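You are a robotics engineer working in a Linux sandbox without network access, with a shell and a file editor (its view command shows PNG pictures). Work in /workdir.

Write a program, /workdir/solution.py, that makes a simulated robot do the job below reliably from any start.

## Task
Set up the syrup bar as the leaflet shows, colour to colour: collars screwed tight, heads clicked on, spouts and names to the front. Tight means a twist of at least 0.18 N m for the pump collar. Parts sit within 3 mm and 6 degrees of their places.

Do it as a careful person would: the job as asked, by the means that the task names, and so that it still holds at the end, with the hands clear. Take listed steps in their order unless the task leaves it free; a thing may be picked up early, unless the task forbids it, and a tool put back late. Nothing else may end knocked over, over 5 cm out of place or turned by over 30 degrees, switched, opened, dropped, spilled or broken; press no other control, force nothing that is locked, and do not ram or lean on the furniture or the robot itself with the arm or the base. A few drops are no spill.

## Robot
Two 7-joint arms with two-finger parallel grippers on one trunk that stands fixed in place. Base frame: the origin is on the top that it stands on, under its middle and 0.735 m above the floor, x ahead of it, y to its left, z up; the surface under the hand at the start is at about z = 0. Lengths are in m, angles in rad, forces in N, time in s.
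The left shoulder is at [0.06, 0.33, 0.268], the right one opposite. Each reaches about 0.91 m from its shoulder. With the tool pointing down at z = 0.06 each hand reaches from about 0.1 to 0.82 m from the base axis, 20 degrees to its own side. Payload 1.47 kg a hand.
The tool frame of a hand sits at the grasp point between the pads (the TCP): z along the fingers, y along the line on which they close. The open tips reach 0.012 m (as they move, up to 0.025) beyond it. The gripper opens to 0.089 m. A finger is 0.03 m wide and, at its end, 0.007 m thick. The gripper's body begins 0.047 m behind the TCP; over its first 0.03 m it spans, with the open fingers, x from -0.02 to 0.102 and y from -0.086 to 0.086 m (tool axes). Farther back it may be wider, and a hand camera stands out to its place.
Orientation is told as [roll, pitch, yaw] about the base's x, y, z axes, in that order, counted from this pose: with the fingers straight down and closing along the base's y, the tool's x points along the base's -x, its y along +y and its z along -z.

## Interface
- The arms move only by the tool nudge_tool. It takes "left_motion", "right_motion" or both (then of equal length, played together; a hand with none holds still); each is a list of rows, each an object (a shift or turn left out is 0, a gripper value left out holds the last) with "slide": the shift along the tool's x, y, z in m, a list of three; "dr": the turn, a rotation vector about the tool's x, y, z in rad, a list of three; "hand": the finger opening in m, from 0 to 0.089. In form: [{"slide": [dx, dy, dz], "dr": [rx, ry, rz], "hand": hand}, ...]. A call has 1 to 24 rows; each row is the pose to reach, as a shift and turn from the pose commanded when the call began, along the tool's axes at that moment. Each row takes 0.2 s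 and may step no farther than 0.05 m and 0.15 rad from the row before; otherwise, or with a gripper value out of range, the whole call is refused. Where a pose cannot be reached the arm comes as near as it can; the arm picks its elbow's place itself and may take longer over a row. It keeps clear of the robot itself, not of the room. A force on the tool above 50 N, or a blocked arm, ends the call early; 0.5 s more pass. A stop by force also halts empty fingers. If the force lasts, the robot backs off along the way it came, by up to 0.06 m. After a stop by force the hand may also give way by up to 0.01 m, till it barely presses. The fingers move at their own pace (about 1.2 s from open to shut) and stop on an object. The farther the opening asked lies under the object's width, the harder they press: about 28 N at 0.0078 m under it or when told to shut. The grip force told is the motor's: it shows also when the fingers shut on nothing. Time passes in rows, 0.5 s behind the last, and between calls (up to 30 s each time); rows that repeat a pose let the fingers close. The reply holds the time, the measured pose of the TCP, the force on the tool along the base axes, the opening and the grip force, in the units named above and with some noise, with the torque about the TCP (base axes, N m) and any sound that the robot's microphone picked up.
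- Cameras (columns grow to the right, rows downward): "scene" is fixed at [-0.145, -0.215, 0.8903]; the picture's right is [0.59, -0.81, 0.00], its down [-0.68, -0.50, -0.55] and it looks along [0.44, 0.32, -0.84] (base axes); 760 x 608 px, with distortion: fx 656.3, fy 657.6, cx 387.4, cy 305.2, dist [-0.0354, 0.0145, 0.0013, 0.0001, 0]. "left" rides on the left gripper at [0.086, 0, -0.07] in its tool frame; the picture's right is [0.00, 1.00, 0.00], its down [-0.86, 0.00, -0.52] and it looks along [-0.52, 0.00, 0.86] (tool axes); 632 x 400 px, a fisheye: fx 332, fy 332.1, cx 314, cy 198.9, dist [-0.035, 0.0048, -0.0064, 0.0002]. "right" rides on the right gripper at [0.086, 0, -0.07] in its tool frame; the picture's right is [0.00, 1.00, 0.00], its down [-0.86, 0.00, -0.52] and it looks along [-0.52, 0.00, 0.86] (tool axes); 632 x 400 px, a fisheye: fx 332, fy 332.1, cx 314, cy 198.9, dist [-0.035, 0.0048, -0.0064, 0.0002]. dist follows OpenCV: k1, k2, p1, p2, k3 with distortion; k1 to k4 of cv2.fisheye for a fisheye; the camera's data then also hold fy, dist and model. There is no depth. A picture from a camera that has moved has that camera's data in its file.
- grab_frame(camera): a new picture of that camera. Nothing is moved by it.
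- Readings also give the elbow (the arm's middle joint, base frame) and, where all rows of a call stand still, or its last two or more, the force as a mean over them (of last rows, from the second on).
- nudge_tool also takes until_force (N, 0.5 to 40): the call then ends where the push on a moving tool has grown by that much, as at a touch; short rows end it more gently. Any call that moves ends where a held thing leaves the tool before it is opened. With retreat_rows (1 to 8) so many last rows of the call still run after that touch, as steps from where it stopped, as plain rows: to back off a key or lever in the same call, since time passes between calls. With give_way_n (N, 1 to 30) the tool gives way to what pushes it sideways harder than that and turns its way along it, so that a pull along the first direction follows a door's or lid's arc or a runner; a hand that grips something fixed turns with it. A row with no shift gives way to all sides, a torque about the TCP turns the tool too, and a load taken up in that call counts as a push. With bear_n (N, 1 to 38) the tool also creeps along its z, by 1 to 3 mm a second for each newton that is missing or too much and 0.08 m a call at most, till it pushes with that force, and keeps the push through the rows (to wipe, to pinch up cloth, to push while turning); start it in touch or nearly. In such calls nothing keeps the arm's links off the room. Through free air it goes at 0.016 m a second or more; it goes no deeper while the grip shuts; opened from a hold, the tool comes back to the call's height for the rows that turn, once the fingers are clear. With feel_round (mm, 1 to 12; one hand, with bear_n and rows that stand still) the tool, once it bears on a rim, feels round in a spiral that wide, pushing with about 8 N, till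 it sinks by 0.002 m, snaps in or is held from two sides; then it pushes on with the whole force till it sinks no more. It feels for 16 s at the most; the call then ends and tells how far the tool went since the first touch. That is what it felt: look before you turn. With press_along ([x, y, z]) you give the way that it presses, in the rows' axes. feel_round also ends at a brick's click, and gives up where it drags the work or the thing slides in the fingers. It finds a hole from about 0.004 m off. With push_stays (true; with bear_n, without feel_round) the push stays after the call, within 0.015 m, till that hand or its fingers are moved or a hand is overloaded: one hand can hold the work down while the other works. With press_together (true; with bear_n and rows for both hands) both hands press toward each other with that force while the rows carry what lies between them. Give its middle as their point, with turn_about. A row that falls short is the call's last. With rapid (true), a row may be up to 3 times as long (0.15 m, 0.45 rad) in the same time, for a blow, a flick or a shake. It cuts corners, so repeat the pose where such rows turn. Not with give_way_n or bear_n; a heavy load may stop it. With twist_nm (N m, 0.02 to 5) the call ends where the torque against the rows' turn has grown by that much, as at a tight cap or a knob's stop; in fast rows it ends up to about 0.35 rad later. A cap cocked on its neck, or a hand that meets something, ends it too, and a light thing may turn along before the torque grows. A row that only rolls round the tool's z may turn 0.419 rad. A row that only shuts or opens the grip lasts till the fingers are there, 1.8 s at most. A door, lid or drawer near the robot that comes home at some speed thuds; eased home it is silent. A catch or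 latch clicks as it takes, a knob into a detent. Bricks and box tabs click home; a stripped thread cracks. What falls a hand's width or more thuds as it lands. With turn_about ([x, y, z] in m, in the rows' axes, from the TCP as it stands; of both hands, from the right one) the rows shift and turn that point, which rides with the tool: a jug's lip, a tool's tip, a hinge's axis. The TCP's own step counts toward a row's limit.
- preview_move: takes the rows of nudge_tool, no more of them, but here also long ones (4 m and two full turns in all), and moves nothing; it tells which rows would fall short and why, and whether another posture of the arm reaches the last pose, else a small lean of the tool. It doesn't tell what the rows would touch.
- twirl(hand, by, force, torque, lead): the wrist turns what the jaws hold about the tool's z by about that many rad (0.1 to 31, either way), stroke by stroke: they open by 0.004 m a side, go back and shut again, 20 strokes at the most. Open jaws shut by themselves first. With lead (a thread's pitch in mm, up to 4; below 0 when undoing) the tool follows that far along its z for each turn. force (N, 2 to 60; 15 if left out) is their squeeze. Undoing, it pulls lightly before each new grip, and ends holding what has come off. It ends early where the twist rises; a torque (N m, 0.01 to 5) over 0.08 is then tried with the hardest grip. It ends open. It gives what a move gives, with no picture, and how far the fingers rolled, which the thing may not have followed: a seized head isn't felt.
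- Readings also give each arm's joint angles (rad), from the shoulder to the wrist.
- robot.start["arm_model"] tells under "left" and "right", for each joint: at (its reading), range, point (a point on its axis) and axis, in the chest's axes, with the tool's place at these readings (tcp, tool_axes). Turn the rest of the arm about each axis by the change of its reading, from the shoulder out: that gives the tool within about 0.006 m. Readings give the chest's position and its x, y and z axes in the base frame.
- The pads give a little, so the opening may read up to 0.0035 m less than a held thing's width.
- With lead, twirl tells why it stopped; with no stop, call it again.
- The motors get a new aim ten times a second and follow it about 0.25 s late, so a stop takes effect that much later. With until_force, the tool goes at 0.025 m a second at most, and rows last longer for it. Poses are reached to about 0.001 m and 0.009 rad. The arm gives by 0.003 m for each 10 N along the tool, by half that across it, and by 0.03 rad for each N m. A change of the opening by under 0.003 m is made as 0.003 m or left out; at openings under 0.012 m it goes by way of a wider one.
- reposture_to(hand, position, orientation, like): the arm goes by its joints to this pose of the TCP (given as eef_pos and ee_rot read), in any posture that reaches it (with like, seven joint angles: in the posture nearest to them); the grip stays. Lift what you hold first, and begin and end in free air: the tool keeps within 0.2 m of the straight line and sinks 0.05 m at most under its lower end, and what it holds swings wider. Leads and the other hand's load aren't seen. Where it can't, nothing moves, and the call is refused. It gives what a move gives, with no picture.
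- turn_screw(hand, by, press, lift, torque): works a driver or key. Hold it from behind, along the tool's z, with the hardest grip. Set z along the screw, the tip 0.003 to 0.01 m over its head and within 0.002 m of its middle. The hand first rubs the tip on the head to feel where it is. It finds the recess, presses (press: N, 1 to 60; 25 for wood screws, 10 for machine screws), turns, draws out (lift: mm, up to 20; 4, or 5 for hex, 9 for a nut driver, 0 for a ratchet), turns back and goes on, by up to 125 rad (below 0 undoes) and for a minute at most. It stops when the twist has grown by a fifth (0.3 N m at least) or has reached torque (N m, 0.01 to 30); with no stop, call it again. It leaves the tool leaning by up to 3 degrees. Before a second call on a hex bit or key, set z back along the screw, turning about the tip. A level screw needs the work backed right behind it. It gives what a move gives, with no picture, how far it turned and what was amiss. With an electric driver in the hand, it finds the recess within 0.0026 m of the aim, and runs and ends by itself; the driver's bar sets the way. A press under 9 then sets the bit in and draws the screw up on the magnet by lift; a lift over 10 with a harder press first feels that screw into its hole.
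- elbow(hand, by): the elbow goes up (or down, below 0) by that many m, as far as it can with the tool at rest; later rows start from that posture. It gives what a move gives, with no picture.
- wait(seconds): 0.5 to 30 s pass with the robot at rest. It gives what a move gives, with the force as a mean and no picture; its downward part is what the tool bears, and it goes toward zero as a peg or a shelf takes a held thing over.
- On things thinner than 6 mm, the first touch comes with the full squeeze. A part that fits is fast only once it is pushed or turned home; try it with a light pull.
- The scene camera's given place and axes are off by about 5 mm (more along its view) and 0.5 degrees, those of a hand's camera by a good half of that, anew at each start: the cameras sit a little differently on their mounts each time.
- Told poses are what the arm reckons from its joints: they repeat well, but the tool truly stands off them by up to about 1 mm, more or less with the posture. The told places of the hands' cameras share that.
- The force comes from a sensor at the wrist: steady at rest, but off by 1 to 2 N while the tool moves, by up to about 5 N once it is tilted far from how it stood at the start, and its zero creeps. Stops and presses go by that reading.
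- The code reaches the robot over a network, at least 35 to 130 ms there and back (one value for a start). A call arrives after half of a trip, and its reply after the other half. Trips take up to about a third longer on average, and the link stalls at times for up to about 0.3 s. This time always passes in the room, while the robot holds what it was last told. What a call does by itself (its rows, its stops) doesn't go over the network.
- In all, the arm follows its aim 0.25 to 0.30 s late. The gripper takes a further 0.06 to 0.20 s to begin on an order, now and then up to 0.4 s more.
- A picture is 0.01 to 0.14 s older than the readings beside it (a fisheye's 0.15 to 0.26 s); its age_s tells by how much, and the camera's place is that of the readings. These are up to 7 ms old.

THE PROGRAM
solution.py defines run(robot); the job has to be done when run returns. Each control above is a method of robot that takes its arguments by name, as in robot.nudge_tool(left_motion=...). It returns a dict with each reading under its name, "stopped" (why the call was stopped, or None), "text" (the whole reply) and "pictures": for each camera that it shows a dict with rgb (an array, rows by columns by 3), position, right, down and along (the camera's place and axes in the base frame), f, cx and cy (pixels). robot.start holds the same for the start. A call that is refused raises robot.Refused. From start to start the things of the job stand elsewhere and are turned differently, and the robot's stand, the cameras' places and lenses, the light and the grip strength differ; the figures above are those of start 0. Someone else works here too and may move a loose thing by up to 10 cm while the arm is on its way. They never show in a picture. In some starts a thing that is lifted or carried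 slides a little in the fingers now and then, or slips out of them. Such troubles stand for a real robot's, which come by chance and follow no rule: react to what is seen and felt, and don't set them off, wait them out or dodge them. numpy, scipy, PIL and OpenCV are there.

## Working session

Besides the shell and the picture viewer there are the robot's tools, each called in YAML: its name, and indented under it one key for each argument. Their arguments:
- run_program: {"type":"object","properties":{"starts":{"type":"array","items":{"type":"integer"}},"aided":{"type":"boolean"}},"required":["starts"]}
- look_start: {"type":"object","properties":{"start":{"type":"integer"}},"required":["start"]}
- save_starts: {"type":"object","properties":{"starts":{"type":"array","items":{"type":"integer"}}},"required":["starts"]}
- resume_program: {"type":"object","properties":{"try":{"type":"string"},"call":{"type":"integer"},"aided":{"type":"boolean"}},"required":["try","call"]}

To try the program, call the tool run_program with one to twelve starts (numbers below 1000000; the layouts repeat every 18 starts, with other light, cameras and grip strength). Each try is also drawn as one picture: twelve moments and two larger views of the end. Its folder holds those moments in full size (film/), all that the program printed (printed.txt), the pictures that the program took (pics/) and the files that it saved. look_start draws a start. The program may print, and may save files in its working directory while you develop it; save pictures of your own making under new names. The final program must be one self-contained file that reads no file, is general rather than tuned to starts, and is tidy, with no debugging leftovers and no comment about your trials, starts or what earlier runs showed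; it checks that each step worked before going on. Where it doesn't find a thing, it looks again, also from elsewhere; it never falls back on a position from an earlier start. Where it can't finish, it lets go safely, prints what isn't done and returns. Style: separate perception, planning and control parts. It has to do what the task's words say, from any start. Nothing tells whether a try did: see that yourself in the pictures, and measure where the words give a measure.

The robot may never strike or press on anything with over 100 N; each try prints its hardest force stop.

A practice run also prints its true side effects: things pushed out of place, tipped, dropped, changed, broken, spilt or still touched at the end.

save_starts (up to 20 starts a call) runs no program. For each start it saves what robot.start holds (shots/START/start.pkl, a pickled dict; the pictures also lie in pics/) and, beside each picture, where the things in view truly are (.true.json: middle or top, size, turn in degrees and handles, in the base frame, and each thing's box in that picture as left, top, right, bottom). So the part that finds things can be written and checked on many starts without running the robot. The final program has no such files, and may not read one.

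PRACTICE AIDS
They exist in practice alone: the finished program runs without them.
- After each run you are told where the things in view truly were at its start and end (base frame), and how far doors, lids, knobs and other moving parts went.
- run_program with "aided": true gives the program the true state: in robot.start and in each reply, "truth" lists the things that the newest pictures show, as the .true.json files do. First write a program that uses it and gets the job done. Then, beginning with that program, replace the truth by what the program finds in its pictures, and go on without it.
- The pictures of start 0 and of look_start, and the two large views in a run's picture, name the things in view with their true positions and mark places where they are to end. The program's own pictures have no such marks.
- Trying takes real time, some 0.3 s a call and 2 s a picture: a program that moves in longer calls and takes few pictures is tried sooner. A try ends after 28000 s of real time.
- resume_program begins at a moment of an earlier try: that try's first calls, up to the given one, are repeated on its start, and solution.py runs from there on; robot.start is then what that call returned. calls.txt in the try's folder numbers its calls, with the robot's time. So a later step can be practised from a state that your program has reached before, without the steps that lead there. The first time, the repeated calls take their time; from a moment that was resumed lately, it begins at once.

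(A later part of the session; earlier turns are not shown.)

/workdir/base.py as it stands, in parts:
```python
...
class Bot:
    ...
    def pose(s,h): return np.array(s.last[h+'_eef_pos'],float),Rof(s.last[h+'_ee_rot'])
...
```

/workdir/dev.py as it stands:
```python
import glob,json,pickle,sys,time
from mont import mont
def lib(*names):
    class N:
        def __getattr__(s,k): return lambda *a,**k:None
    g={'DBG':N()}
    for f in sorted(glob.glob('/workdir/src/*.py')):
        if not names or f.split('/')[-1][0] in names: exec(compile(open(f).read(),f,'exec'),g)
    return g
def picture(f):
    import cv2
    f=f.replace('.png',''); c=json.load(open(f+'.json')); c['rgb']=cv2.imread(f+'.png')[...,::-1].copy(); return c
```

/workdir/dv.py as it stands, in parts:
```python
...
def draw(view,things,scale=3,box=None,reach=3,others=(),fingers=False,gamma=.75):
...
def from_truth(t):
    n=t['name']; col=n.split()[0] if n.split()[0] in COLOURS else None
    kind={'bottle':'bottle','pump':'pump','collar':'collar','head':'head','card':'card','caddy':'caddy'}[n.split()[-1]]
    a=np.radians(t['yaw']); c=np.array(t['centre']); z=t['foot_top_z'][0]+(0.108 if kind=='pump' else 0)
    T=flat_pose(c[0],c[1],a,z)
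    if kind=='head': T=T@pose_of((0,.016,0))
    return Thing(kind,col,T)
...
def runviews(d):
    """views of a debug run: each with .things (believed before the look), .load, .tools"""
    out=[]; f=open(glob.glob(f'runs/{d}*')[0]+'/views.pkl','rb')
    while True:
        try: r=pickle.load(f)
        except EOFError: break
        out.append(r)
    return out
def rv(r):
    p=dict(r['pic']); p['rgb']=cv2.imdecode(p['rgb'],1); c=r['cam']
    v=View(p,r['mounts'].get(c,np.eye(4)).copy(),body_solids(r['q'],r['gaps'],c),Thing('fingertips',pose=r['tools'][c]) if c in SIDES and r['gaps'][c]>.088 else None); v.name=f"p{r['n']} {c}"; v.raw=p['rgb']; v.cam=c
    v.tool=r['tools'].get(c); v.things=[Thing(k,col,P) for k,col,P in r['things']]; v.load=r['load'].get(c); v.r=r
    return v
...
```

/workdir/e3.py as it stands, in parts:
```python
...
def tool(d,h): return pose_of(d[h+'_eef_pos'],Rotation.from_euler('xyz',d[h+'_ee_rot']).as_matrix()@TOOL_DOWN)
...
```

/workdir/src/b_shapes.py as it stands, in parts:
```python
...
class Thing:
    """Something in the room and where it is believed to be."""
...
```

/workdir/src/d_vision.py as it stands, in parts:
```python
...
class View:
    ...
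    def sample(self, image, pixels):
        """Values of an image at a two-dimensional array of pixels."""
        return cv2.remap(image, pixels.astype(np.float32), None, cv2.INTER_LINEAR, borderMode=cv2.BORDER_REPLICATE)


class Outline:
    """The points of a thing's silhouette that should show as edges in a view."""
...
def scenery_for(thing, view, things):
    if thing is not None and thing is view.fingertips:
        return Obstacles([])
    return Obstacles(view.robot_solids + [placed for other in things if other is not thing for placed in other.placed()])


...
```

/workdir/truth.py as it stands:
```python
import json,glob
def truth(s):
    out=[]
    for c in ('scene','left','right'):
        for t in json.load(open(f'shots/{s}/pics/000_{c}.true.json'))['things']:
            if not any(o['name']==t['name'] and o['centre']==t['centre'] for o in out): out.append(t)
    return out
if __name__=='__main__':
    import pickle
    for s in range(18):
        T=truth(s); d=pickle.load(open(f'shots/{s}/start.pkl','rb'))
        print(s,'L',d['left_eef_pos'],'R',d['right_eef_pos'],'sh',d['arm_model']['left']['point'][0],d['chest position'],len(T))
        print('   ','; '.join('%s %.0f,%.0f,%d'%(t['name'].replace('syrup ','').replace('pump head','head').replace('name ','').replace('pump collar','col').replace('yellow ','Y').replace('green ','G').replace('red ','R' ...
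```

```bash
cd /workdir && ./lg 018_start121 140 191 | grep -v "press None"; echo; ./lg 018_start114 | grep -n "head" | head -24
```

```text
 772 p75 reply None {'heard': 'snap'}
 772 p75 press snap yellow head r [238.9 44.3 216. ] F [-1.1 -2.6 18.7] gap 0.0
 776 p76 fit yellow head 0.75/0.90 [238.2 43.9 168.4] 8.7 0.0 err [0.6 0.1 0.4] true 8.0 0
 776 p76 verify [-0.2 0.2 1.4] 0.1 yellow head r [238.1 43.9 232.1] F [-0.3 0.1 -0.2] gap 0.0705
 781 p77 fit red head 0.95/1.00 [368.2 -99.9 0. ] -93.7 0.0 err [0.3 0.1 0. ] true -94.0 0
 791 p78 fit red head 0.74/1.00 [ 367.6 -100.3 0. ] -94.9 0.0 err [-0.4 0.1 0. ] true -94.0 0
 795 p79 fit red head 0.83/1.00 [ 367.6 -100.3 0. ] -94.8 0.0 err [-0.3 0.1 0. ] true -94.0 0
 796 p79 took red head r [ 367.4 -100.6 28. ] F [-0.1 0.1 0.2] gap 0.0255
 804 p80 held red head 0.49/0.00 [316.9 56.7 220.2] 8.5 0.1 err [-1.7 -0.2 -0.8] true 16.0 1 inh [-15.9 1.8 15.2]
 804 p80 fit red pump 0.54/0.82; red collar 0.53/0.91; red bottle 0.92/0.52 [317.4 55.9 136. ] 10.0 0.0 err [0.4 0.9 0. ] true -157.0 0
 807 p81 held red head 0.51/0.00 [317.6 56. 188.1] 8.5 0.1 err [-2. -0.9 -0.9] true 16.0 1 inh [-15.3 2.2 15.1]
 807 p81 fit red pump 0.43/0.66; red collar 0.58/0.91; red bottle 0.91/0.53 [317.5 55.5 136. ] 10.4 0.0 err [0.5 0.5 0. ] true -157.0 0
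 808 p81 over red head r [317.2 55.4 211.9] F [-0.5 0.1 -0.2] gap 0.0253
 812 p81 down 5.6 True red head r [317.5 56.1 200.6] F [-0.2 -0.2 -0.2] gap 0.0253
 828 p81 reply None {'heard': 'snap'}
 828 p81 press snap red head r [317.7 55.9 215.8] F [-1.8 -1.3 18.3] gap 0.0
 832 p82 fit red head 0.82/0.89 [318.2 55.9 167.8] 15.0 0.0 err [ 0.4 -0.5 -0.2] true 16.0 0
 832 p82 verify [0.8 0.3 0.8] 6.4 red head r [317.8 55.5 231.9] F [-0.1 0.1 0.1] gap 0.07
 844 p83 fit green head 0.85/1.00 [254.9 -88.7 0. ] -65.7 0.0 err [1.3 0.7 0. ] true -65.0 0
 854 p84 fit green head 0.96/1.00 [254.7 -88.8 0. ] -65.5 0.0 err [1.2 0.6 0. ] true -65.0 0
 858 p85 fit green head 0.93/1.00 [254.8 -88.6 0. ] -65.5 0.0 err [1.3 0.8 0. ] true -65.0 0
 859 p85 took green head l [254.9 -88.5 27.5] F [-1. 0.2 0.4] gap 0.0255
 866 p86 held green head 0.86/0.00 [397.2 69. 220.4] 8.5 0.1 err [-0.5 1.2 0.4] true 9.0 0 inh [16.5 5. 16. ]
 866 p86 slid green head 0.96/0.00 [396.9 69.6 219.5] 8.6 1.6 err [-0.5 1.5 -0.9] true 9.0 0 inh [16.5 5. 16. ]
 866 p86 fit green pump 0.73/0.81; green collar 0.67/0.89; green bottle 0.98/0.38 [396.6 69. 136. ] 8.2 0.0 err [0.6 1. 0. ] true -102.0 0
 869 p87 held green head 0.90/0.00 [397.2 69.5 187.7] 8.6 0.3 err [-0.5 1.7 -1.3] true 9.0 2 inh [16.7 5.1 15.6]
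 869 p87 slid green head 0.94/0.00 [397.5 68.8 188.4] 8.4 1.6 err [-0.4 1.2 -0.2] true 9.0 2 inh [16.7 5.1 15.6]
 869 p87 fit green pump 0.74/0.51; green collar 0.57/0.63; green bottle 0.96/0.33 [396.3 69.1 136. ] 8.1 0.0 err [0.3 1.1 0. ] true -102.0 0
 870 p87 over green head l [396.2 68.6 212.4] F [-0.8 -0.4 -0.1] gap 0.0255
 873 p87 down 10.0 True green head l [396.6 68.8 205.4] F [-1. 0.1 0.5] gap 0.0255
 875 p88 held green head 0.93/0.00 [396.3 68.9 188. ] 8.6 0.3 err [-0.4 1.1 -1. ] true 9.0 1 inh [16.1 4.9 15.9]
 875 p88 fit green pump 0.74/0.55; green collar 0.56/0.66; green bottle 0.94/0.46 [396.5 69. 136. ] 8.1 0.0 err [0.5 1. 0. ] true -102.0 0
 877 p88 over green head l [396.8 69.6 212.4] F [-1.3 -0.2 0. ] gap 0.0255
 880 p88 down 5.9 True green head l [396.5 68.4 201.3] F [-1. 0.1 0.3] gap 0.0255
 897 p88 reply None {'heard': 'snap'}
 897 p88 press snap green head l [397.2 68.9 216.3] F [-2.8 1.7 23. ] gap 0.0
 901 p89 fit green head 0.97/0.78 [397.4 67.8 167.8] 8.4 0.0 err [-0.2 0. -0.2] true 9.0 1
 901 p89 verify [ 0.7 -1.3 0.8] -0.2 green head l [396.9 68.9 231.6] F [-1. -0.3 -0.1] gap 0.0695

143: 757 p75 fit red head 0.95/1.00 [371. -5.9 0. ] -86.0 0.0 err [ 1. -0. 0.] true -86.0 0
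144: 767 p76 fit red head 0.82/1.00 [370.8 -5.9 0. ] -85.9 0.0 err [ 0.8 -0. 0. ] true -86.0 0
145: 771 p77 fit red head 0.85/1.00 [370.8 -5.9 0. ] -86.0 0.0 err [ 0.8 -0.1 0. ] true -86.0 0
146: 773 p77 took red head l [371.6 -5.2 28. ] F [0.2 0.7 0.3] gap 0.0257
147: 779 p78 held red head 0.84/0.00 [404.1 178.2 220.1] -86.0 0.1 err [0.2 0.1 0.1] true -86.0 0 inh [-16.1 5. 16. ]
149: 782 p79 held red head 0.85/0.00 [403.7 178.2 188.6] -85.5 0.2 err [ 0.7 -0.1 0.6] true -85.0 0 inh [-16.6 5. 16.5]
151: 784 p79 over red head l [404.9 177.4 212.2] F [ 0.2 0.9 -0.3] gap 0.0257
152: 786 p79 down 9.6 True red head l [405.2 177.1 204.6] F [-0.3 0.5 1.1] gap 0.0257
153: 788 p79 MOVED red pump head [0.388, 0.176, 0.188] -> [0.386, 0.175, 0.164] -87.0 83
154: 799 p79 press None red head l [404. 177.6 213.5] F [0.3 1.2 4.1] gap 0.0
155: 799 p79 press None red head l [403.9 177.8 213.2] F [-1.2 0.8 6.9] gap 0.0
156: 800 p79 MOVED red pump head [0.386, 0.175, 0.164] -> [0.353, 0.136, 0.107] -52.0 86
157: 800 p79 press None red head l [402.4 178.7 204.6] F [-0.9 1. 3.4] gap 0.0
158: 801 p79 MOVED red pump head [0.353, 0.136, 0.107] -> [0.211, -0.084, 0.009] -92.0 83
160: 801 p79 press thud red head l [403.3 178.5 204.5] F [0.1 0.8 0.8] gap 0.0
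161: 805 p80 fit red head 0.03/0.89 [403.7 177.8 167. ] -85.7 0.0 err [176.7 260.6 170. ] true -92.0 83
162: 805 p80 TROUBLE the red head is not seen in its place
163: 826 p83 fit green head 0.85/1.00 [315.7 -67.8 0. ] -80.0 0.0 err [ 0.9 -0.5 0. ] true -80.0 0
164: 836 p84 fit green head 0.87/1.00 [315.3 -67.9 0. ] -80.1 0.0 err [ 0.6 -0.7 0. ] true -80.0 0
165: 840 p85 fit green head 0.86/1.00 [315.3 -68. 0. ] -80.4 0.0 err [ 0.5 -0.7 0. ] true -80.0 0
166: 842 p85 took green head l [315.6 -68.1 28.6] F [ 0.3 0.7 -0.5] gap 0.0257
167: 848 p86 held green head 0.78/0.00 [411.7 98.8 220.1] -85.7 0.1 err [0.7 0.5 0.1] true -86.0 0 inh [-16.2 5.5 16.6]
169: 852 p87 held green head 0.83/0.00 [410.1 97.5 188.3] -85.7 0.1 err [1.1 0.2 0.3] true -86.0 0 inh [-16.7 5.3 16.8]
171: 853 p87 over green head l [410.2 97.3 212. ] F [ 0.2 0.5 -0.7] gap 0.0257
```

```bash
cd /workdir && cat > x.py <<'E'
from dv import *
ims=[]
for run in ('018_start110','018_start114','018_start120','017_start16','017_start3','018_start109'):
    R=runviews(run); n=0; seen=set()
    for r in R:
        L=r['load'].get(r['cam'])
        if L and L[0] in('collar',) and n<3:
            v=rv(r); t=Thing(L[0],L[1],v.tool@L[2]); im=draw(v,[t],2,300,v.things); cv2.putText(im,run[-3:],(240,14),0,.45,(255,255,255),1); ims.append(im); n+=1
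    print(run,len(R),n)
while len(ims)%5: ims.append(ims[0]*0)
cv2.imwrite('v/a.png',np.vstack([np.hstack(ims[i:i+5]) for i in range(0,len(ims),5)]))
E
python3 x.py
```

```text
Traceback (most recent call last):
  File "/workdir/x.py", line 8, in <module>
    v=rv(r); t=Thing(L[0],L[1],v.tool@L[2]); im=draw(v,[t],2,300,v.things); cv2.putText(im,run[-3:],(240,14),0,.45,(255,255,255),1); ims.append(im); n+=1
                                                ~~~~^^^^^^^^^^^^^^^^^^^^^^
  File "/workdir/dv.py", line 18, in draw
    d,w=o.edges(reach); allp.append(o.pixels)
        ~~~~~~~^^^^^^^
  File "/workdir/src/d_vision.py", line 165, in edges
    steps = np.arange(-reach - 1, reach + 1.25, 0.5)
                      ^^^^^^
TypeError: bad operand type for unary -: 'list'
```

View /workdir/v/a.png

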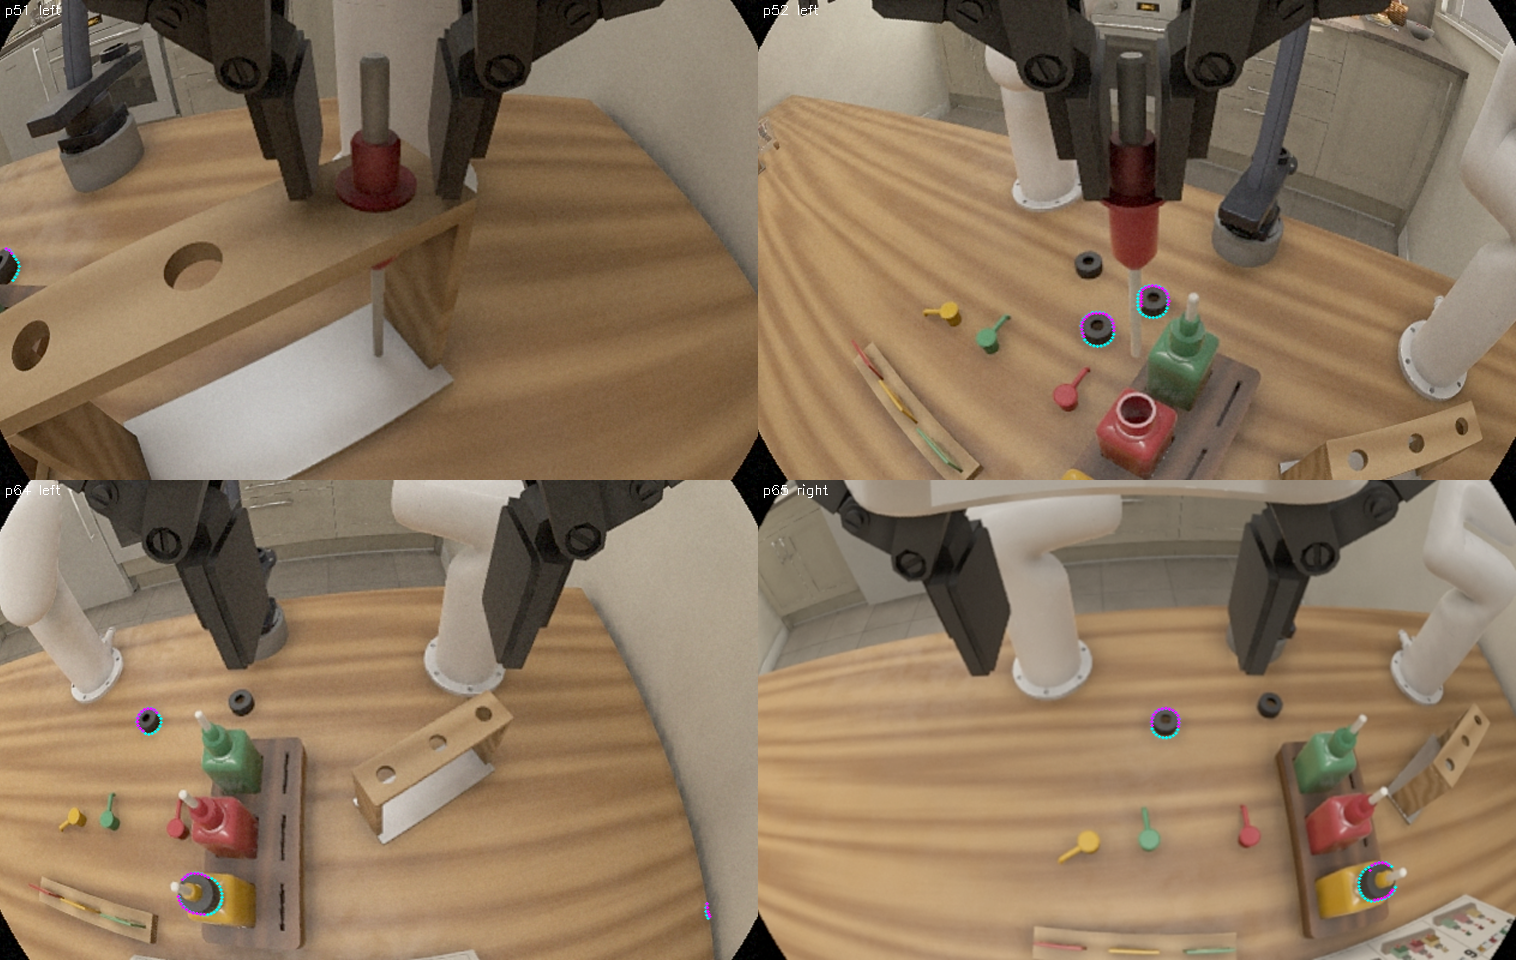

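```bash
cd /workdir && sed -i 's/draw(v,\[t\],2,300,v.things)/draw(v,[t],2,300,others=v.things)/' x.py && python3 x.py
```

```text
018_start110 72 3
018_start114 118 3
018_start120 113 3
017_start16 57 0
017_start3 49 0
018_start109 29 0
```

View /workdir/v/a.png

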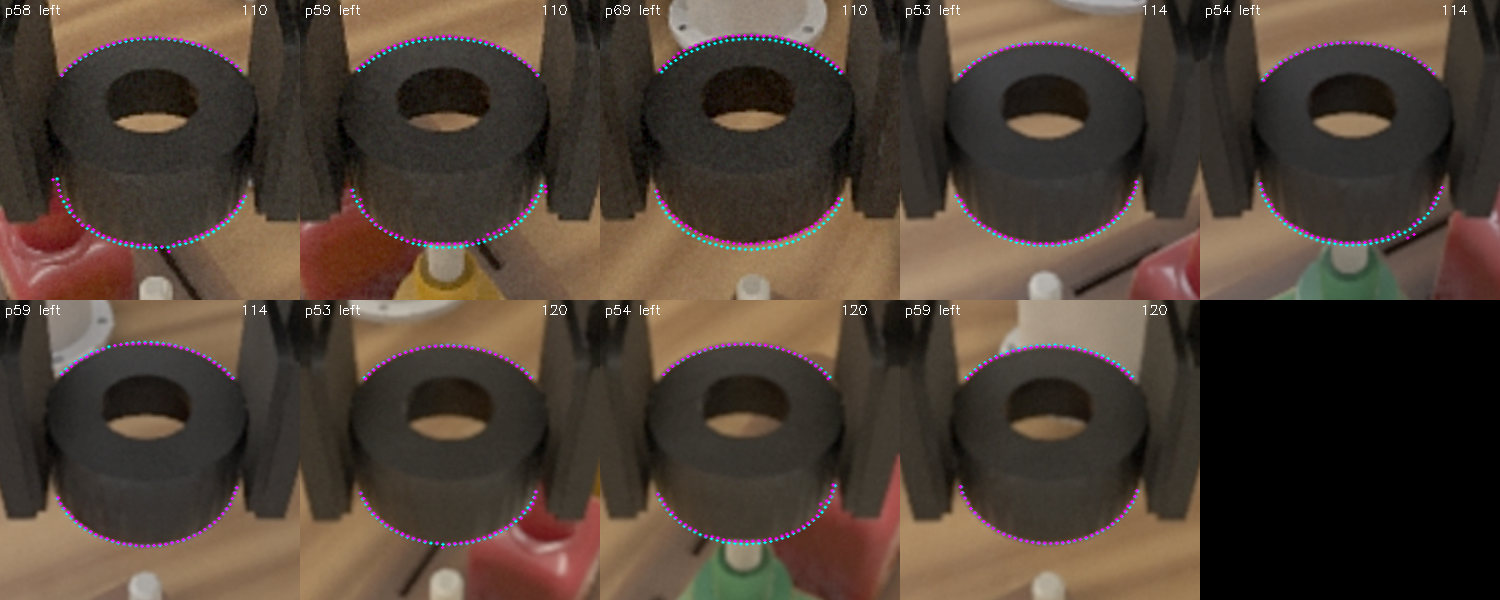

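```bash
cd /workdir && cat > x.py <<'E'
from dv import *
for run in ('018_start110','018_start114','018_start120','017_start16','017_start3','018_start109','018_start108'):
    R=runviews(run); A={'top':[], 'side':[], 'out':[], 'walnut':[],'redside':[],'greenside':[]}
    for r in R[3::3]:
        if r['cam']=='scene': continue
        v=rv(r)
        for o in r['truth']:
            if o['tilt']>3: continue
            t=from_truth(o)
            if t.kind not in('collar','caddy','bottle') or t.pose[2,3]>.01 or t.colour=='yellow': continue
            T=[from_truth(q) for q in r['truth'] if q is not o]
            O=Outline(t,t.pose,v,scenery_for(t,v,T))
            if len(O.points)<5: continue
            S=lambda d:np.column_stack([v.sample(np.ascontiguousarray(v.tones[...,k]),(O.pixels+d*O.normals)[None])[0] for k in range(3)])
            i,u=S(-4),S(4); low=O.points[:,2]<.004
            if t.kind=='collar': A['top']+=list(i[~low]); A['side']+=list(i[low]); A['out']+=list(u[low])
            elif t.kind=='caddy': A['walnut']+=list(i[O.paints=='walnut'])
            else: A[t.colour+'side']+=list(i)
    print(run)
    for k,a in A.items():
        if a: print('  %-9s'%k,len(a),' '.join(str(p) for p in np.percentile(a,[10,50,90],axis=0).T))
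E
python3 x.py
```

```text
018_start110
  top       915 [-0.25 -0.23 -0.07] [-0.35 -0.3  -0.14] [-1.13 -0.52 -0.32]
  side      678 [-0.18 -0.01  0.07] [-0.26 -0.04  0.11] [-1.66 -1.34 -0.66]
  out       678 [-0.04 -0.01  0.03] [-0.1  -0.03  0.05] [-0.55 -0.12  0.07]
  walnut    3511 [-0.08 -0.    0.09] [-0.24 -0.13  0.12] [-0.89 -0.36 -0.09]
  redside   333 [0.21 0.51 0.79] [-0.34 -0.23  0.07] [-1.31 -0.68 -0.33]
  greenside 458 [-0.65 -0.43 -0.09] [-0.07  0.09  0.2 ] [-0.6  -0.21  0.13]
018_start114
  top       606 [-0.25 -0.22 -0.1 ] [-0.34 -0.3  -0.16] [-1.01 -0.49 -0.21]
  side      417 [-0.25 -0.05  0.01] [-0.33 -0.11  0.01] [-1.49 -1.23 -0.4 ]
  out       417 [-0.05 -0.01  0.03] [-0.08 -0.02  0.04] [-0.51 -0.13  0.09]
  walnut    6221 [-0.08 -0.01  0.07] [-0.25 -0.14  0.05] [-0.71 -0.38 -0.12]
  redside   317 [0.2  0.38 0.69] [-0.3  -0.19  0.14] [-1.05 -0.71 -0.3 ]
  greenside 353 [-0.66 -0.36 -0.12] [-0.09  0.    0.14] [-0.34 -0.02  0.12]
018_start120
  top       892 [-0.25 -0.23 -0.12] [-0.34 -0.32 -0.19] [-1.04 -0.54 -0.15]
  side      698 [-0.1  -0.02  0.05] [-0.18 -0.04  0.08] [-1.52 -1.34 -0.89]
  out       698 [-0.04 -0.01  0.03] [-0.1  -0.04  0.05] [-0.47 -0.05  0.2 ]
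  walnut    5602 [-0.1  -0.02  0.07] [-0.25 -0.16  0.07] [-0.63 -0.31 -0.07]
  redside   444 [0.06 0.48 0.71] [-0.34 -0.12  0.06] [-1.03 -0.69 -0.08]
  greenside 665 [-0.58 -0.42 -0.13] [-0.09  0.07  0.18] [-0.55 -0.13  0.22]
017_start16
  top       468 [-0.26 -0.23 -0.07] [-0.35 -0.32 -0.13] [-1.01 -0.52 -0.18]
  side      350 [-0.24 -0.08 -0.03] [-0.33 -0.16 -0.06] [-1.49 -1.27 -0.51]
  out       350 [-0.03 -0.01  0.02] [-0.07 -0.01  0.03] [-0.33 -0.01  0.2 ]
  walnut    3395 [-0.09 -0.    0.1 ] [-0.25 -0.14  0.1 ] [-0.89 -0.38 -0.06]
  redside   532 [0.17 0.46 0.75] [-0.32 -0.1   0.13] [-1.32 -0.77 -0.26]
  greenside 547 [-0.6  -0.38 -0.11] [-0.1   0.09  0.18] [-0.56 -0.21  0.1 ]
017_start3
  top       400 [-0.26 -0.23 -0.12] [-0.36 -0.32 -0.19] [-0.9  -0.45 -0.23]
  side      320 [-0.21 -0.09  0.01] [-0.3  -0.16 -0.02] [-1.55 -1.27 -0.51]
  out       320 [-0.05 -0.01  0.02] [-0.08 -0.04 -0.  ] [-0.28 -0.04  0.15]
  walnut    2774 [-0.08 -0.01  0.07] [-0.22 -0.13  0.08] [-0.79 -0.36 -0.06]
  redside   341 [0.17 0.38 0.74] [-0.34 -0.14  0.1 ] [-1.17 -0.59 -0.28]
  greenside 386 [-0.64 -0.39 -0.16] [-0.09  0.07  0.17] [-0.47 -0.17  0.11]
018_start109
  top       219 [-0.24 -0.22 -0.14] [-0.33 -0.31 -0.24] [-1.13 -0.44 -0.21]
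  side      169 [-0.15 -0.06  0.  ] [-0.25 -0.12 -0.03] [-1.53 -1.31 -0.96]
  out       169 [-0.03 -0.01  0.02] [-0.08 -0.03  0.01] [-0.19 -0.02  0.15]
  walnut    1756 [-0.08 -0.02  0.05] [-0.23 -0.17 -0.04] [-0.76 -0.25 -0.02]
  redside   336 [0.07 0.34 0.78] [-0.34 -0.21  0.09] [-1.2  -0.52 -0.11]
  greenside 560 [-0.64 -0.46 -0.16] [-0.09  0.07  0.16] [-0.64 -0.21  0.14]
018_start108
  top       219 [-0.26 -0.22 -0.07] [-0.35 -0.3  -0.11] [-0.88 -0.45 -0.15]
  side      168 [-0.25 -0.1   0.01] [-0.34 -0.15 -0.02] [-1.58 -1.1  -0.4 ]
  out       168 [-0.04 -0.    0.03] [-0.08 -0.02  0.03] [-0.46 -0.1   0.09]
  walnut    1547 [-0.09 -0.02  0.08] [-0.24 -0.17  0.09] [-0.85 -0.31 -0.08]
  redside   317 [0.27 0.56 0.78] [-0.32 -0.16  0.02] [-1.31 -0.91 -0.43]
  greenside 356 [-0.71 -0.44 -0.16] [-0.08  0.04  0.14] [-0.44 -0.06  0.23]
```

```bash
cd /workdir && for r in 018_start121 018_start120 018_start114 018_start110 017_start16 017_start3; do echo $r; ./lg $r | awk '/took/{t=$0; f=1} /held/&&f{print; f=0}' | sed 's/\[[^]]*\] //' ; done; ./lg 018_start121 | grep -n -A6 "took.*bottle" | sed -n 15,30p
```

```text
018_start121
 118 p17 held green bottle 0.66/0.00 8.8 0.1 err [-0.1 0.2 -0.4] true 99.0 0 inh [-0.3 -0.1 34.3]
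 166 p23 held red bottle 0.60/0.00 8.5 0.1 err [ 1. -0.3 -0.4] true 99.0 0 inh [-1.5 -0.4 34.2]
 223 p29 held yellow bottle 0.31/0.00 98.4 0.1 err [-0.5 -0.4 15.5] true -171.0 0 inh [ 9.2 -0.4 48.3]
 274 p35 held red pump 0.66/0.00 -51.5 0.1 err [ 0.4 0.2 -0.2] true -161.0 0 inh [-0.4 0.6 61.3]
 320 p41 held yellow pump 0.61/0.00 -51.3 0.1 err [ 0.8 -0.6 -0.5] true -159.0 0 inh [-2. 0.4 62.1]
 366 p47 held green pump 0.61/0.00 8.3 0.2 err [ 1.1 0.2 -0.5] true -102.0 0 inh [-0.6 -0.3 61.3]
 419 p53 held green collar 0.51/0.00 38.7 0.1 err [-0.6 1.5 0.4] true -89.0 0 inh [ 1.7 0.5 17.8]
 531 p59 held yellow collar 0.65/0.00 -21.2 0.1 err [-0. 0.6 -0.6] true -153.0 0 inh [ 0.9 0.4 17.1]
 625 p65 held red collar 0.62/0.00 -21.4 0.4 err [ 0. 0.9 -0.7] true -115.0 0 inh [ 1.2 0.6 19.9]
 748 p74 held yellow head 0.72/0.00 8.6 0.0 err [ 0.9 -0.2 -0.3] true 8.0 0 inh [-15.9 -0.7 16.1]
 804 p80 held red head 0.49/0.00 8.5 0.1 err [-1.7 -0.2 -0.8] true 16.0 1 inh [-15.9 1.8 15.2]
 866 p86 held green head 0.86/0.00 8.5 0.1 err [-0.5 1.2 0.4] true 9.0 0 inh [16.5 5. 16. ]
 929 p93 held yellow card 0.86/0.00 8.3 0.2 err [ 0.2 -0.4 0.1] true 12.0 0 inh [ 2.5 0.2 27.3]
018_start120
 118 p17 held yellow bottle 0.51/0.00 -169.5 0.2 err [-0.6 -0.1 -0.3] true 11.0 0 inh [ 0.3 0. 34.1]
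 164 p23 held red bottle 0.66/0.00 10.3 0.1 err [-0.5 0.2 0.5] true -80.0 1 inh [ 9.3 -0.5 32.9]
 213 p29 held green bottle 0.58/0.00 -79.5 0.1 err [-0.4 0.4 0.5] true -81.0 0 inh [ 2.7 -0.3 34.2]
 263 p35 held yellow pump 0.51/0.00 -19.4 0.2 err [-0.1 0.2 -0.4] true -122.0 0 inh [ 0.1 0.5 61.6]
 311 p41 held red pump 0.58/0.00 -79.5 0.2 err [ 0.1 -0.6 -0.5] true 178.0 0 inh [-1.4 -0.2 61.4]
 358 p47 held green pump 0.50/0.00 -79.4 0.1 err [-0.2 -0.6 0.2] true 178.0 0 inh [-0.3 -0.6 61.9]
 411 p53 held green collar 0.43/0.00 40.4 0.1 err [-0.6 0.6 -0.3] true -12.0 0 inh [ 0.4 -0. 17.1]
 512 p59 held yellow collar 0.56/0.00 40.5 0.3 err [-0.4 -0.1 0.2] true -68.0 0 inh [-0.5 -0.3 18.1]
018_start114
 117 p17 held green bottle 0.55/0.00 94.1 0.1 err [ 0.1 -0. 0.1] true 94.0 0 inh [ 0.4 -0. 34.3]
 169 p23 held red bottle 0.44/0.00 -85.4 0.2 err [ 1.4 0.3 -0.2] true 3.0 0 inh [-0.4 1.4 33.7]
 218 p29 held yellow bottle 0.57/0.00 4.1 0.3 err [ 1.2 0.7 -0.5] true -86.0 0 inh [ 5.4 1.3 32.9]
 266 p35 held yellow pump 0.55/0.00 -25.8 0.2 err [ 0.8 -0.1 0.2] true -126.0 0 inh [-1.4 0. 62. ]
 313 p41 held green pump 0.59/0.00 -85.7 0.1 err [1.4 0.2 0.1] true 175.0 0 inh [-1.1 1.4 62.1]
 360 p47 held red pump 0.59/0.00 -55.6 0.2 err [0.8 0.1 0.3] true -154.0 0 inh [-0. 0.2 62.8]
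 411 p53 held green collar 0.49/0.00 34.2 0.1 err [ 0.3 -0.1 0.6] true -46.0 0 inh [-0.9 0.1 18.6]
 514 p59 held yellow collar 0.59/0.00 34.1 0.1 err [0. 0.4 0.1] true -65.0 0 inh [ 0.3 0.4 17.5]
 621 p65 held red collar 0.40/0.00 34.1 0.1 err [ 1.2 -0.4 0.6] true 124.0 0 inh [-2.2 0.2 18.7]
 779 p78 held red head 0.84/0.00 -86.0 0.1 err [0.2 0.1 0.1] true -86.0 0 inh [-16.1 5. 16. ]
 848 p86 held green head 0.78/0.00 -85.7 0.1 err [0.7 0.5 0.1] true -86.0 0 inh [-16.2 5.5 16.6]
 904 p92 held yellow head 0.83/0.00 -86.0 0.0 err [0.5 0.2 0.1] true -86.0 0 inh [-14.9 5.2 16. ]
018_start110
 114 p17 held red bottle 0.60/0.00 -87.2 0.2 err [ 0.6 0.7 -0.1] true 91.0 0 inh [ 0.3 0.7 34.3]
 162 p23 held green bottle 0.54/0.00 92.7 0.2 err [-0.7 0.2 -0.3] true 2.0 0 inh [ 0.2 0.2 33.3]
 260 p34 held yellow bottle 0.48/0.00 -86.9 0.2 err [-0.5 -1.1 0. ] true -87.0 1 inh [ 0.9 -1.1 34.3]
 315 p40 held yellow pump 0.55/0.00 -57.3 0.1 err [-0.2 -0.1 0. ] true -113.0 0 inh [ 0.2 -0.1 62.4]
 362 p46 held green pump 0.57/0.00 32.7 0.2 err [ 0.3 0.6 -0.1] true -25.0 0 inh [10.9 0.6 63. ]
 408 p52 held red pump 0.56/0.00 32.9 0.2 err [ 0.3 -0.1 0.1] true -23.0 0 inh [11. -0.2 63.5]
 455 p58 held yellow collar 0.54/0.00 32.8 0.2 err [-0.6 0.2 -0.2] true -59.0 0 inh [-0.3 -0.1 17.5]
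 596 p69 held green collar 0.39/0.00 32.8 0.1 err [0.8 0.4 0.3] true -52.0 0 inh [-0.1 0.9 17.8]
017_start16
 116 p17 held yellow bottle 0.45/0.00 1.7 0.0 err [-0.6 -0.1 -0.2] true -89.0 0 inh [ 0.3 -0.1 33.6]
 165 p23 held red bottle 0.43/0.00 -88.3 0.1 err [-0.4 -0.5 -0.4] true -178.0 0 inh [ 4.3 -0.4 33.8]
 227 p29 held green bottle 0.26/0.00 1.7 0.3 err [ 0.4 0.3 -0. ] true -179.0 1 inh [-0.9 -0.4 33.6]
 279 p35 held green pump 0.62/0.00 -28.3 0.1 err [-0.3 -0.2 0.5] true -148.0 0 inh [ 0. -0.2 62.3]
 354 p46 held yellow pump 0.67/0.00 -28.0 0.1 err [ 0.3 0.1 -0.1] true -149.0 0 inh [-0.9 0.3 61.5]
017_start3
 120 p17 held red bottle 0.39/0.00 8.0 0.2 err [-0.1 -0.3 0.2] true -81.0 0 inh [-0.8 -0.3 34.2]
 169 p23 held green bottle 0.49/0.00 8.3 0.2 err [-0.7 0.4 -0.5] true 6.0 0 inh [ 4.7 -0.7 32.9]
 218 p29 held yellow bottle 0.49/0.00 8.1 0.3 err [-0.3 -0. -0.3] true -82.0 0 inh [ 6. -0.3 32.8]
 321 p44 held yellow pump 0.60/0.00 -22.1 0.2 err [-0. 0.1 -0.1] true -133.0 0 inh [ 0.3 -0. 62.2]
24- 182 p24 down 0.1 True red bottle l [318.5 55.3 109.7] F [ 0.1 0.3 -1.3] gap 0.0495
--
31: 216 p28 took yellow bottle r [177.2 235. 94.6] F [-0.3 -0.2 0.3] gap 0.0495
32- 223 p29 held yellow bottle 0.31/0.00 [238.5 43.6 232.5] 98.4 0.1 err [-0.5 -0.4 15.5] true -171.0 0 inh [ 9.2 -0.4 48.3]
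33- 223 p29 slid yellow bottle 0.42/0.00 [243.8 44.3 224.1] 98.4 3.5 err [ 1.1 -0.2 7. ] true -171.0 0 inh [ 9.2 -0.4 48.3]
34- 223 p29 fit caddy 0.65/0.35 [321. 38.7 0. ] 8.6 0.0 err [1. 0.7 0. ] true 9.0 0
35- 232 p30 held yellow bottle 0.46/0.00 [239.6 44.1 48.1] 98.7 0.1 err [1.5 0.1 7.1] true -171.0 4 inh [ 9.2 -0.1 48.5]
36- 232 p30 slid yellow bottle 0.76/0.00 [234.1 43.3 40.5] 98.7 3.3 err [-0.5 -0.1 -0.6] true -171.0 4 inh [ 9.2 -0.1 48.5]
37- 232 p30 fit caddy 0.84/0.21 [321. 38.2 0. ] 8.8 0.0 err [1. 0.2 0. ] true 9.0 0
```

```bash
cd /workdir && tail -4 runs/018_start109/calls.txt | cut -c1-400; cat runs/018_start109/printed.txt | cut -c1-600; tail -3 runs/018_start109/log.txt; grep -h twirl runs/018*/log.txt | cut -c1-260 | head -4; grep -h "reply" runs/018*/log.txt | cut -c13-140 | sed 's/[0-9.]\+/N/g' | sort | uniq -c | sort -rn | head; ./lg 018_start121 | grep "press None" | head -12
```

```text
106 213.9 s grab_frame
107 215.9 s nudge_tool
108 217.7 s nudge_tool
109 219.7 s nudge_tool
Stopped: it found no way there; nothing moved
done 2 pictures 29 cpu 37
  208 p27     fit green bottle 0.71/1.00 [173.7 267.3  -0. ] 32.4 0.0  err [-0.3  0.3 -0. ] true -148.0 0
  214 p28     fit green bottle 0.71/0.96 [173.8 267.5  -0. ] 31.4 0.0  err [-0.2  0.5 -0. ] true -148.0 0
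  216 p28  took green bottle r [175.4 264.8  94.8] F [-0.2 -0.3  0.2] gap 0.05 q [1.3 0.5 0.1 1.8 0.2 0.7 2.2]
  527 p59  twirl the twist at the wrist rose to the torque asked for 12.706 None yellow collar l [420.   40.  149.1] F [ 0.4 -0.3 -0.2] gap 0.0548 q [ 0.5  0.1  0.2  2.2 -0.   0.9  0.9]
  668 p70  twirl the twist at the wrist rose to the torque asked for 12.689 None green collar l [260.4  31.5 149.9] F [ 0.5  0.  -0.1] gap 0.0552 q [ 0.6 -0.3  0.4  2.5  0.1  0.9  0.5]
  484 p54  twirl the twist at the wrist rose to the torque asked for 12.689 None green collar l [411.1  98.6 149.2] F [0.  0.3 0.4] gap 0.0551 q [ 0.3 -0.1  0.2  2.4  0.   0.8  0.8]
  588 p60  twirl the twist at the wrist rose to the torque asked for 12.514 None yellow collar l [399.5 258.7 148. ] F [0.  0.6 0.2] gap 0.0551 q [ 0.1 -0.3  0.1  2.6  0.1  0.8  0.4]
      9   reply the twist at the wrist rose to the torque asked for {}
      5   reply None {'heard': 'snap'}
      1   reply None {'heard': 'thud'}
 768 p75 press None yellow head r [238.8 44.7 221.9] F [-0.8 -1. 5.3] gap 0.0
 769 p75 press None yellow head r [238.8 44.9 221.8] F [-0.7 -2. 10.2] gap 0.0
 770 p75 press None yellow head r [239.2 44.7 221.4] F [-1.6 -2.4 14.4] gap 0.0
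 770 p75 press None yellow head r [239.3 44.5 220.8] F [-1.2 -2.3 17.5] gap 0.0
 771 p75 press None yellow head r [239.5 44.7 220. ] F [-1.6 -3.4 22.1] gap 0.0
 824 p81 press None red head r [317.6 55.9 221.5] F [-1.3 -1.3 4.9] gap 0.0
 825 p81 press None red head r [317.6 56.1 221.7] F [-1.5 -1.8 9.3] gap 0.0
 825 p81 press None red head r [318. 56.4 221.3] F [-1.8 -2.5 13.4] gap 0.0
 826 p81 press None red head r [318.2 56.3 220.6] F [-1.8 -3.1 16.7] gap 0.0
 827 p81 press None red head r [318.4 56.2 219.8] F [-2.6 -3.4 20.4] gap 0.0
 892 p88 press None green head l [396.6 68.9 222.3] F [-1.6 0.3 5.2] gap 0.0
 893 p88 press None green head l [397. 68.8 222.3] F [-3.1 1.3 9.8] gap 0.0
```

```bash
cd /workdir && for k in bottle pump collar head; do echo $k; grep -h -B1 "verify.*$k" runs/01[78]*/log.txt | grep -v '^--' | sed 's/  */ /g' | awk '/ fit /{s=$6} /verify/{sub(/.*verify /,""); sub(/ (yellow|red|green).*/,""); printf "%s %s | ", s, $0}'; echo; done; df -h /workdir | tail -1; grep -h "over.*bottle" runs/018*/log.txt | sed 's/.*F //; s/gap.*//' | tr '\n' ' '; cat e14.py
```

```text
bottle
0.74/0.80 [-0.2 0.9 -1.9] -1.7 | 0.61/0.80 [ 0.4 -0.1 0.1] 1.1 | 0.71/0.82 [ 0.9 0.6 -1.1] 1.4 | 0.62/0.82 [-0. -0.2 -0.6] 0.7 | 0.68/0.80 [0.1 0.2 0.3] -0.7 | 0.57/0.69 [ 0.9 0.3 -1. ] -0.5 | 0.76/0.82 [ 1. 0.3 -0.4] 1.3 | 0.59/0.81 [ 0.4 0.1 -1.5] 0.8 | 0.74/0.81 [-0.2 0.6 0.7] 1.3 | 0.77/0.82 [ 0.5 0.7 -0.1] 0.6 | 0.76/0.80 [-0.4 -0.6 0.4] -0.3 | 0.70/0.81 [ 0.1 0.6 -0. ] 0.5 | 0.64/0.81 [-0.9 -0.1 -0.7] -0.3 | 0.63/0.67 [ 0.3 0. -1.1] 0.3 | 0.63/0.80 [ 0.3 0.7 -1.3] 1.7 | 0.70/0.78 [-0.8 0.8 -0.5] -0.3 | 0.76/0.79 [ 1. 0.8 -0.4] -2.0 | 0.86/0.80 [0.8 0.5 0.7] 0.5 | 0.75/0.82 [-0.9 0. 0. ] 0.8 | 0.73/0.67 [0.4 0.5 0.2] 0.6 | 
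pump
0.55/0.61 [-0.4 -0.4 0.3] -30.0 | 0.64/0.59 [-0. 0.1 -0.3] -30.0 | 0.52/0.59 [-0.5 0.3 -0.5] -30.0 | 0.77/0.63 [-0.1 -0.2 -0.3] 29.9 | 0.68/0.67 [ 0.1 -0.6 0.7] 30.0 | 0.59/0.68 [-0.3 0.8 0.4] 30.1 | 0.64/0.58 [ 0.2 -0. -0.4] -30.0 | 0.74/0.59 [-0.1 0.3 -0.2] 0.1 | 0.68/0.61 [-0. -0.5 -0. ] 30.2 | 0.61/0.57 [ 0.1 0.2 -0.5] -30.0 | 0.90/0.60 [-0.2 -0.4 -0.4] 0.1 | 0.76/0.60 [-0.2 0.1 -0.2] 0.2 | 0.80/0.62 [0.6 1.2 0. ] 30.0 | 0.71/0.59 [-0.5 0.1 -0.1] 30.0 | 0.75/0.62 [-0.3 0.2 0.2] 0.0 | 
collar
0.57/0.86 [0.5 0.7 0.5] 0.4 | 0.55/0.87 [ 2. -0.1 0.4] -0.1 | 0.55/0.89 [ 1. -1.3 -0. ] 0.2 | 0.57/0.86 [-0.7 -0.6 -0.6] -0.1 | 0.58/0.87 [ 0.9 -0.4 -0.6] -0.0 | 0.48/0.87 [-0.8 -0.1 -0.2] -0.1 | 0.55/0.87 [-0.4 -0.3 0.6] -0.2 | 0.54/0.86 [-0. -0.7 0.1] -0.3 | 0.57/0.85 [-0.6 -0.6 -1. ] -0.2 | 
head
0.89/0.89 [0.1 0.3 0.6] -0.3 | 0.70/0.89 [0.2 0.3 0.4] -1.0 | 0.75/0.90 [-0.2 0.2 1.4] 0.1 | 0.82/0.89 [0.8 0.3 0.8] 6.4 | 0.97/0.78 [ 0.7 -1.3 0.8] -0.2 | 
/dev/vda        252G  1.8G   80G   3% /
[ 0.1  0.4 -1.6]  [ 0.1  0.2 -1.8]  [-0.1 -0.1 -1.8]  [ 0.1  0.  -1.5]  [-0.2 -0.2 -2.2]  [-0.2 -0.1 -1.3]  [ 0.1  0.2 -1.5]  [-0.4  0.5 -1.7]  [-0.3 -0.1 -1.5]  [-0.2 -0.1 -1.8]  [-0.2 -0.1 -2. ]  [ 0.   0.  -1.5]  [ 0.   0.1 -1.4]  [-0.1  0.1 -1.6]  from dv import *
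from truth import truth
for d in sys.argv[1:]:
    s=int(d.split('start')[1]); V,M=logviews('runs/'+d); V=V[:11]; TT=[from_truth(t) for t in truth(s%18)]
    S=Scene(); t0=time.time(); S.find_room(startviews(s)); t1=time.time(); S.find_room(V); t2=time.time(); S.survey(V,list(M.values())); t3=time.time()
    def rep():
        out=''
        for t in S.loose:
            if t.pose is None: out+=f' {t.kind[:3]}:NONE{getattr(t,"score",(0,))[0]:.2f}'; continue
            o=min((o for o in TT if o.kind==t.kind and (t.kind=='collar' or o.colour==t.colour)),key=lambda o:apart(o.pose,t.pose))
            per={'bottle':np.pi/2,'card':np.pi,'pump':1e-3,'collar':1e-3}.get(t.kind,2*np.pi)
            out+=f' {t.kind[:3]}:{support(t,V,S.things)[0]:.2f}/{apart(o.pose,t.pose)*1000:.1f}/{abs(np.degrees(wrap(yaw_of(t.pose)-yaw_of(o.pose),per))):.0f}'
        print(out)
    rep()
    print(d,'times',np.diff([t0,t1,t2,t3]).round(1),'walls',[None if w.pose is None else w.pose[:2,3].round(2) for w in S.walls.values()],[(m[:3,3]*1000).round(1) for m in M.values()],flush=True)
```

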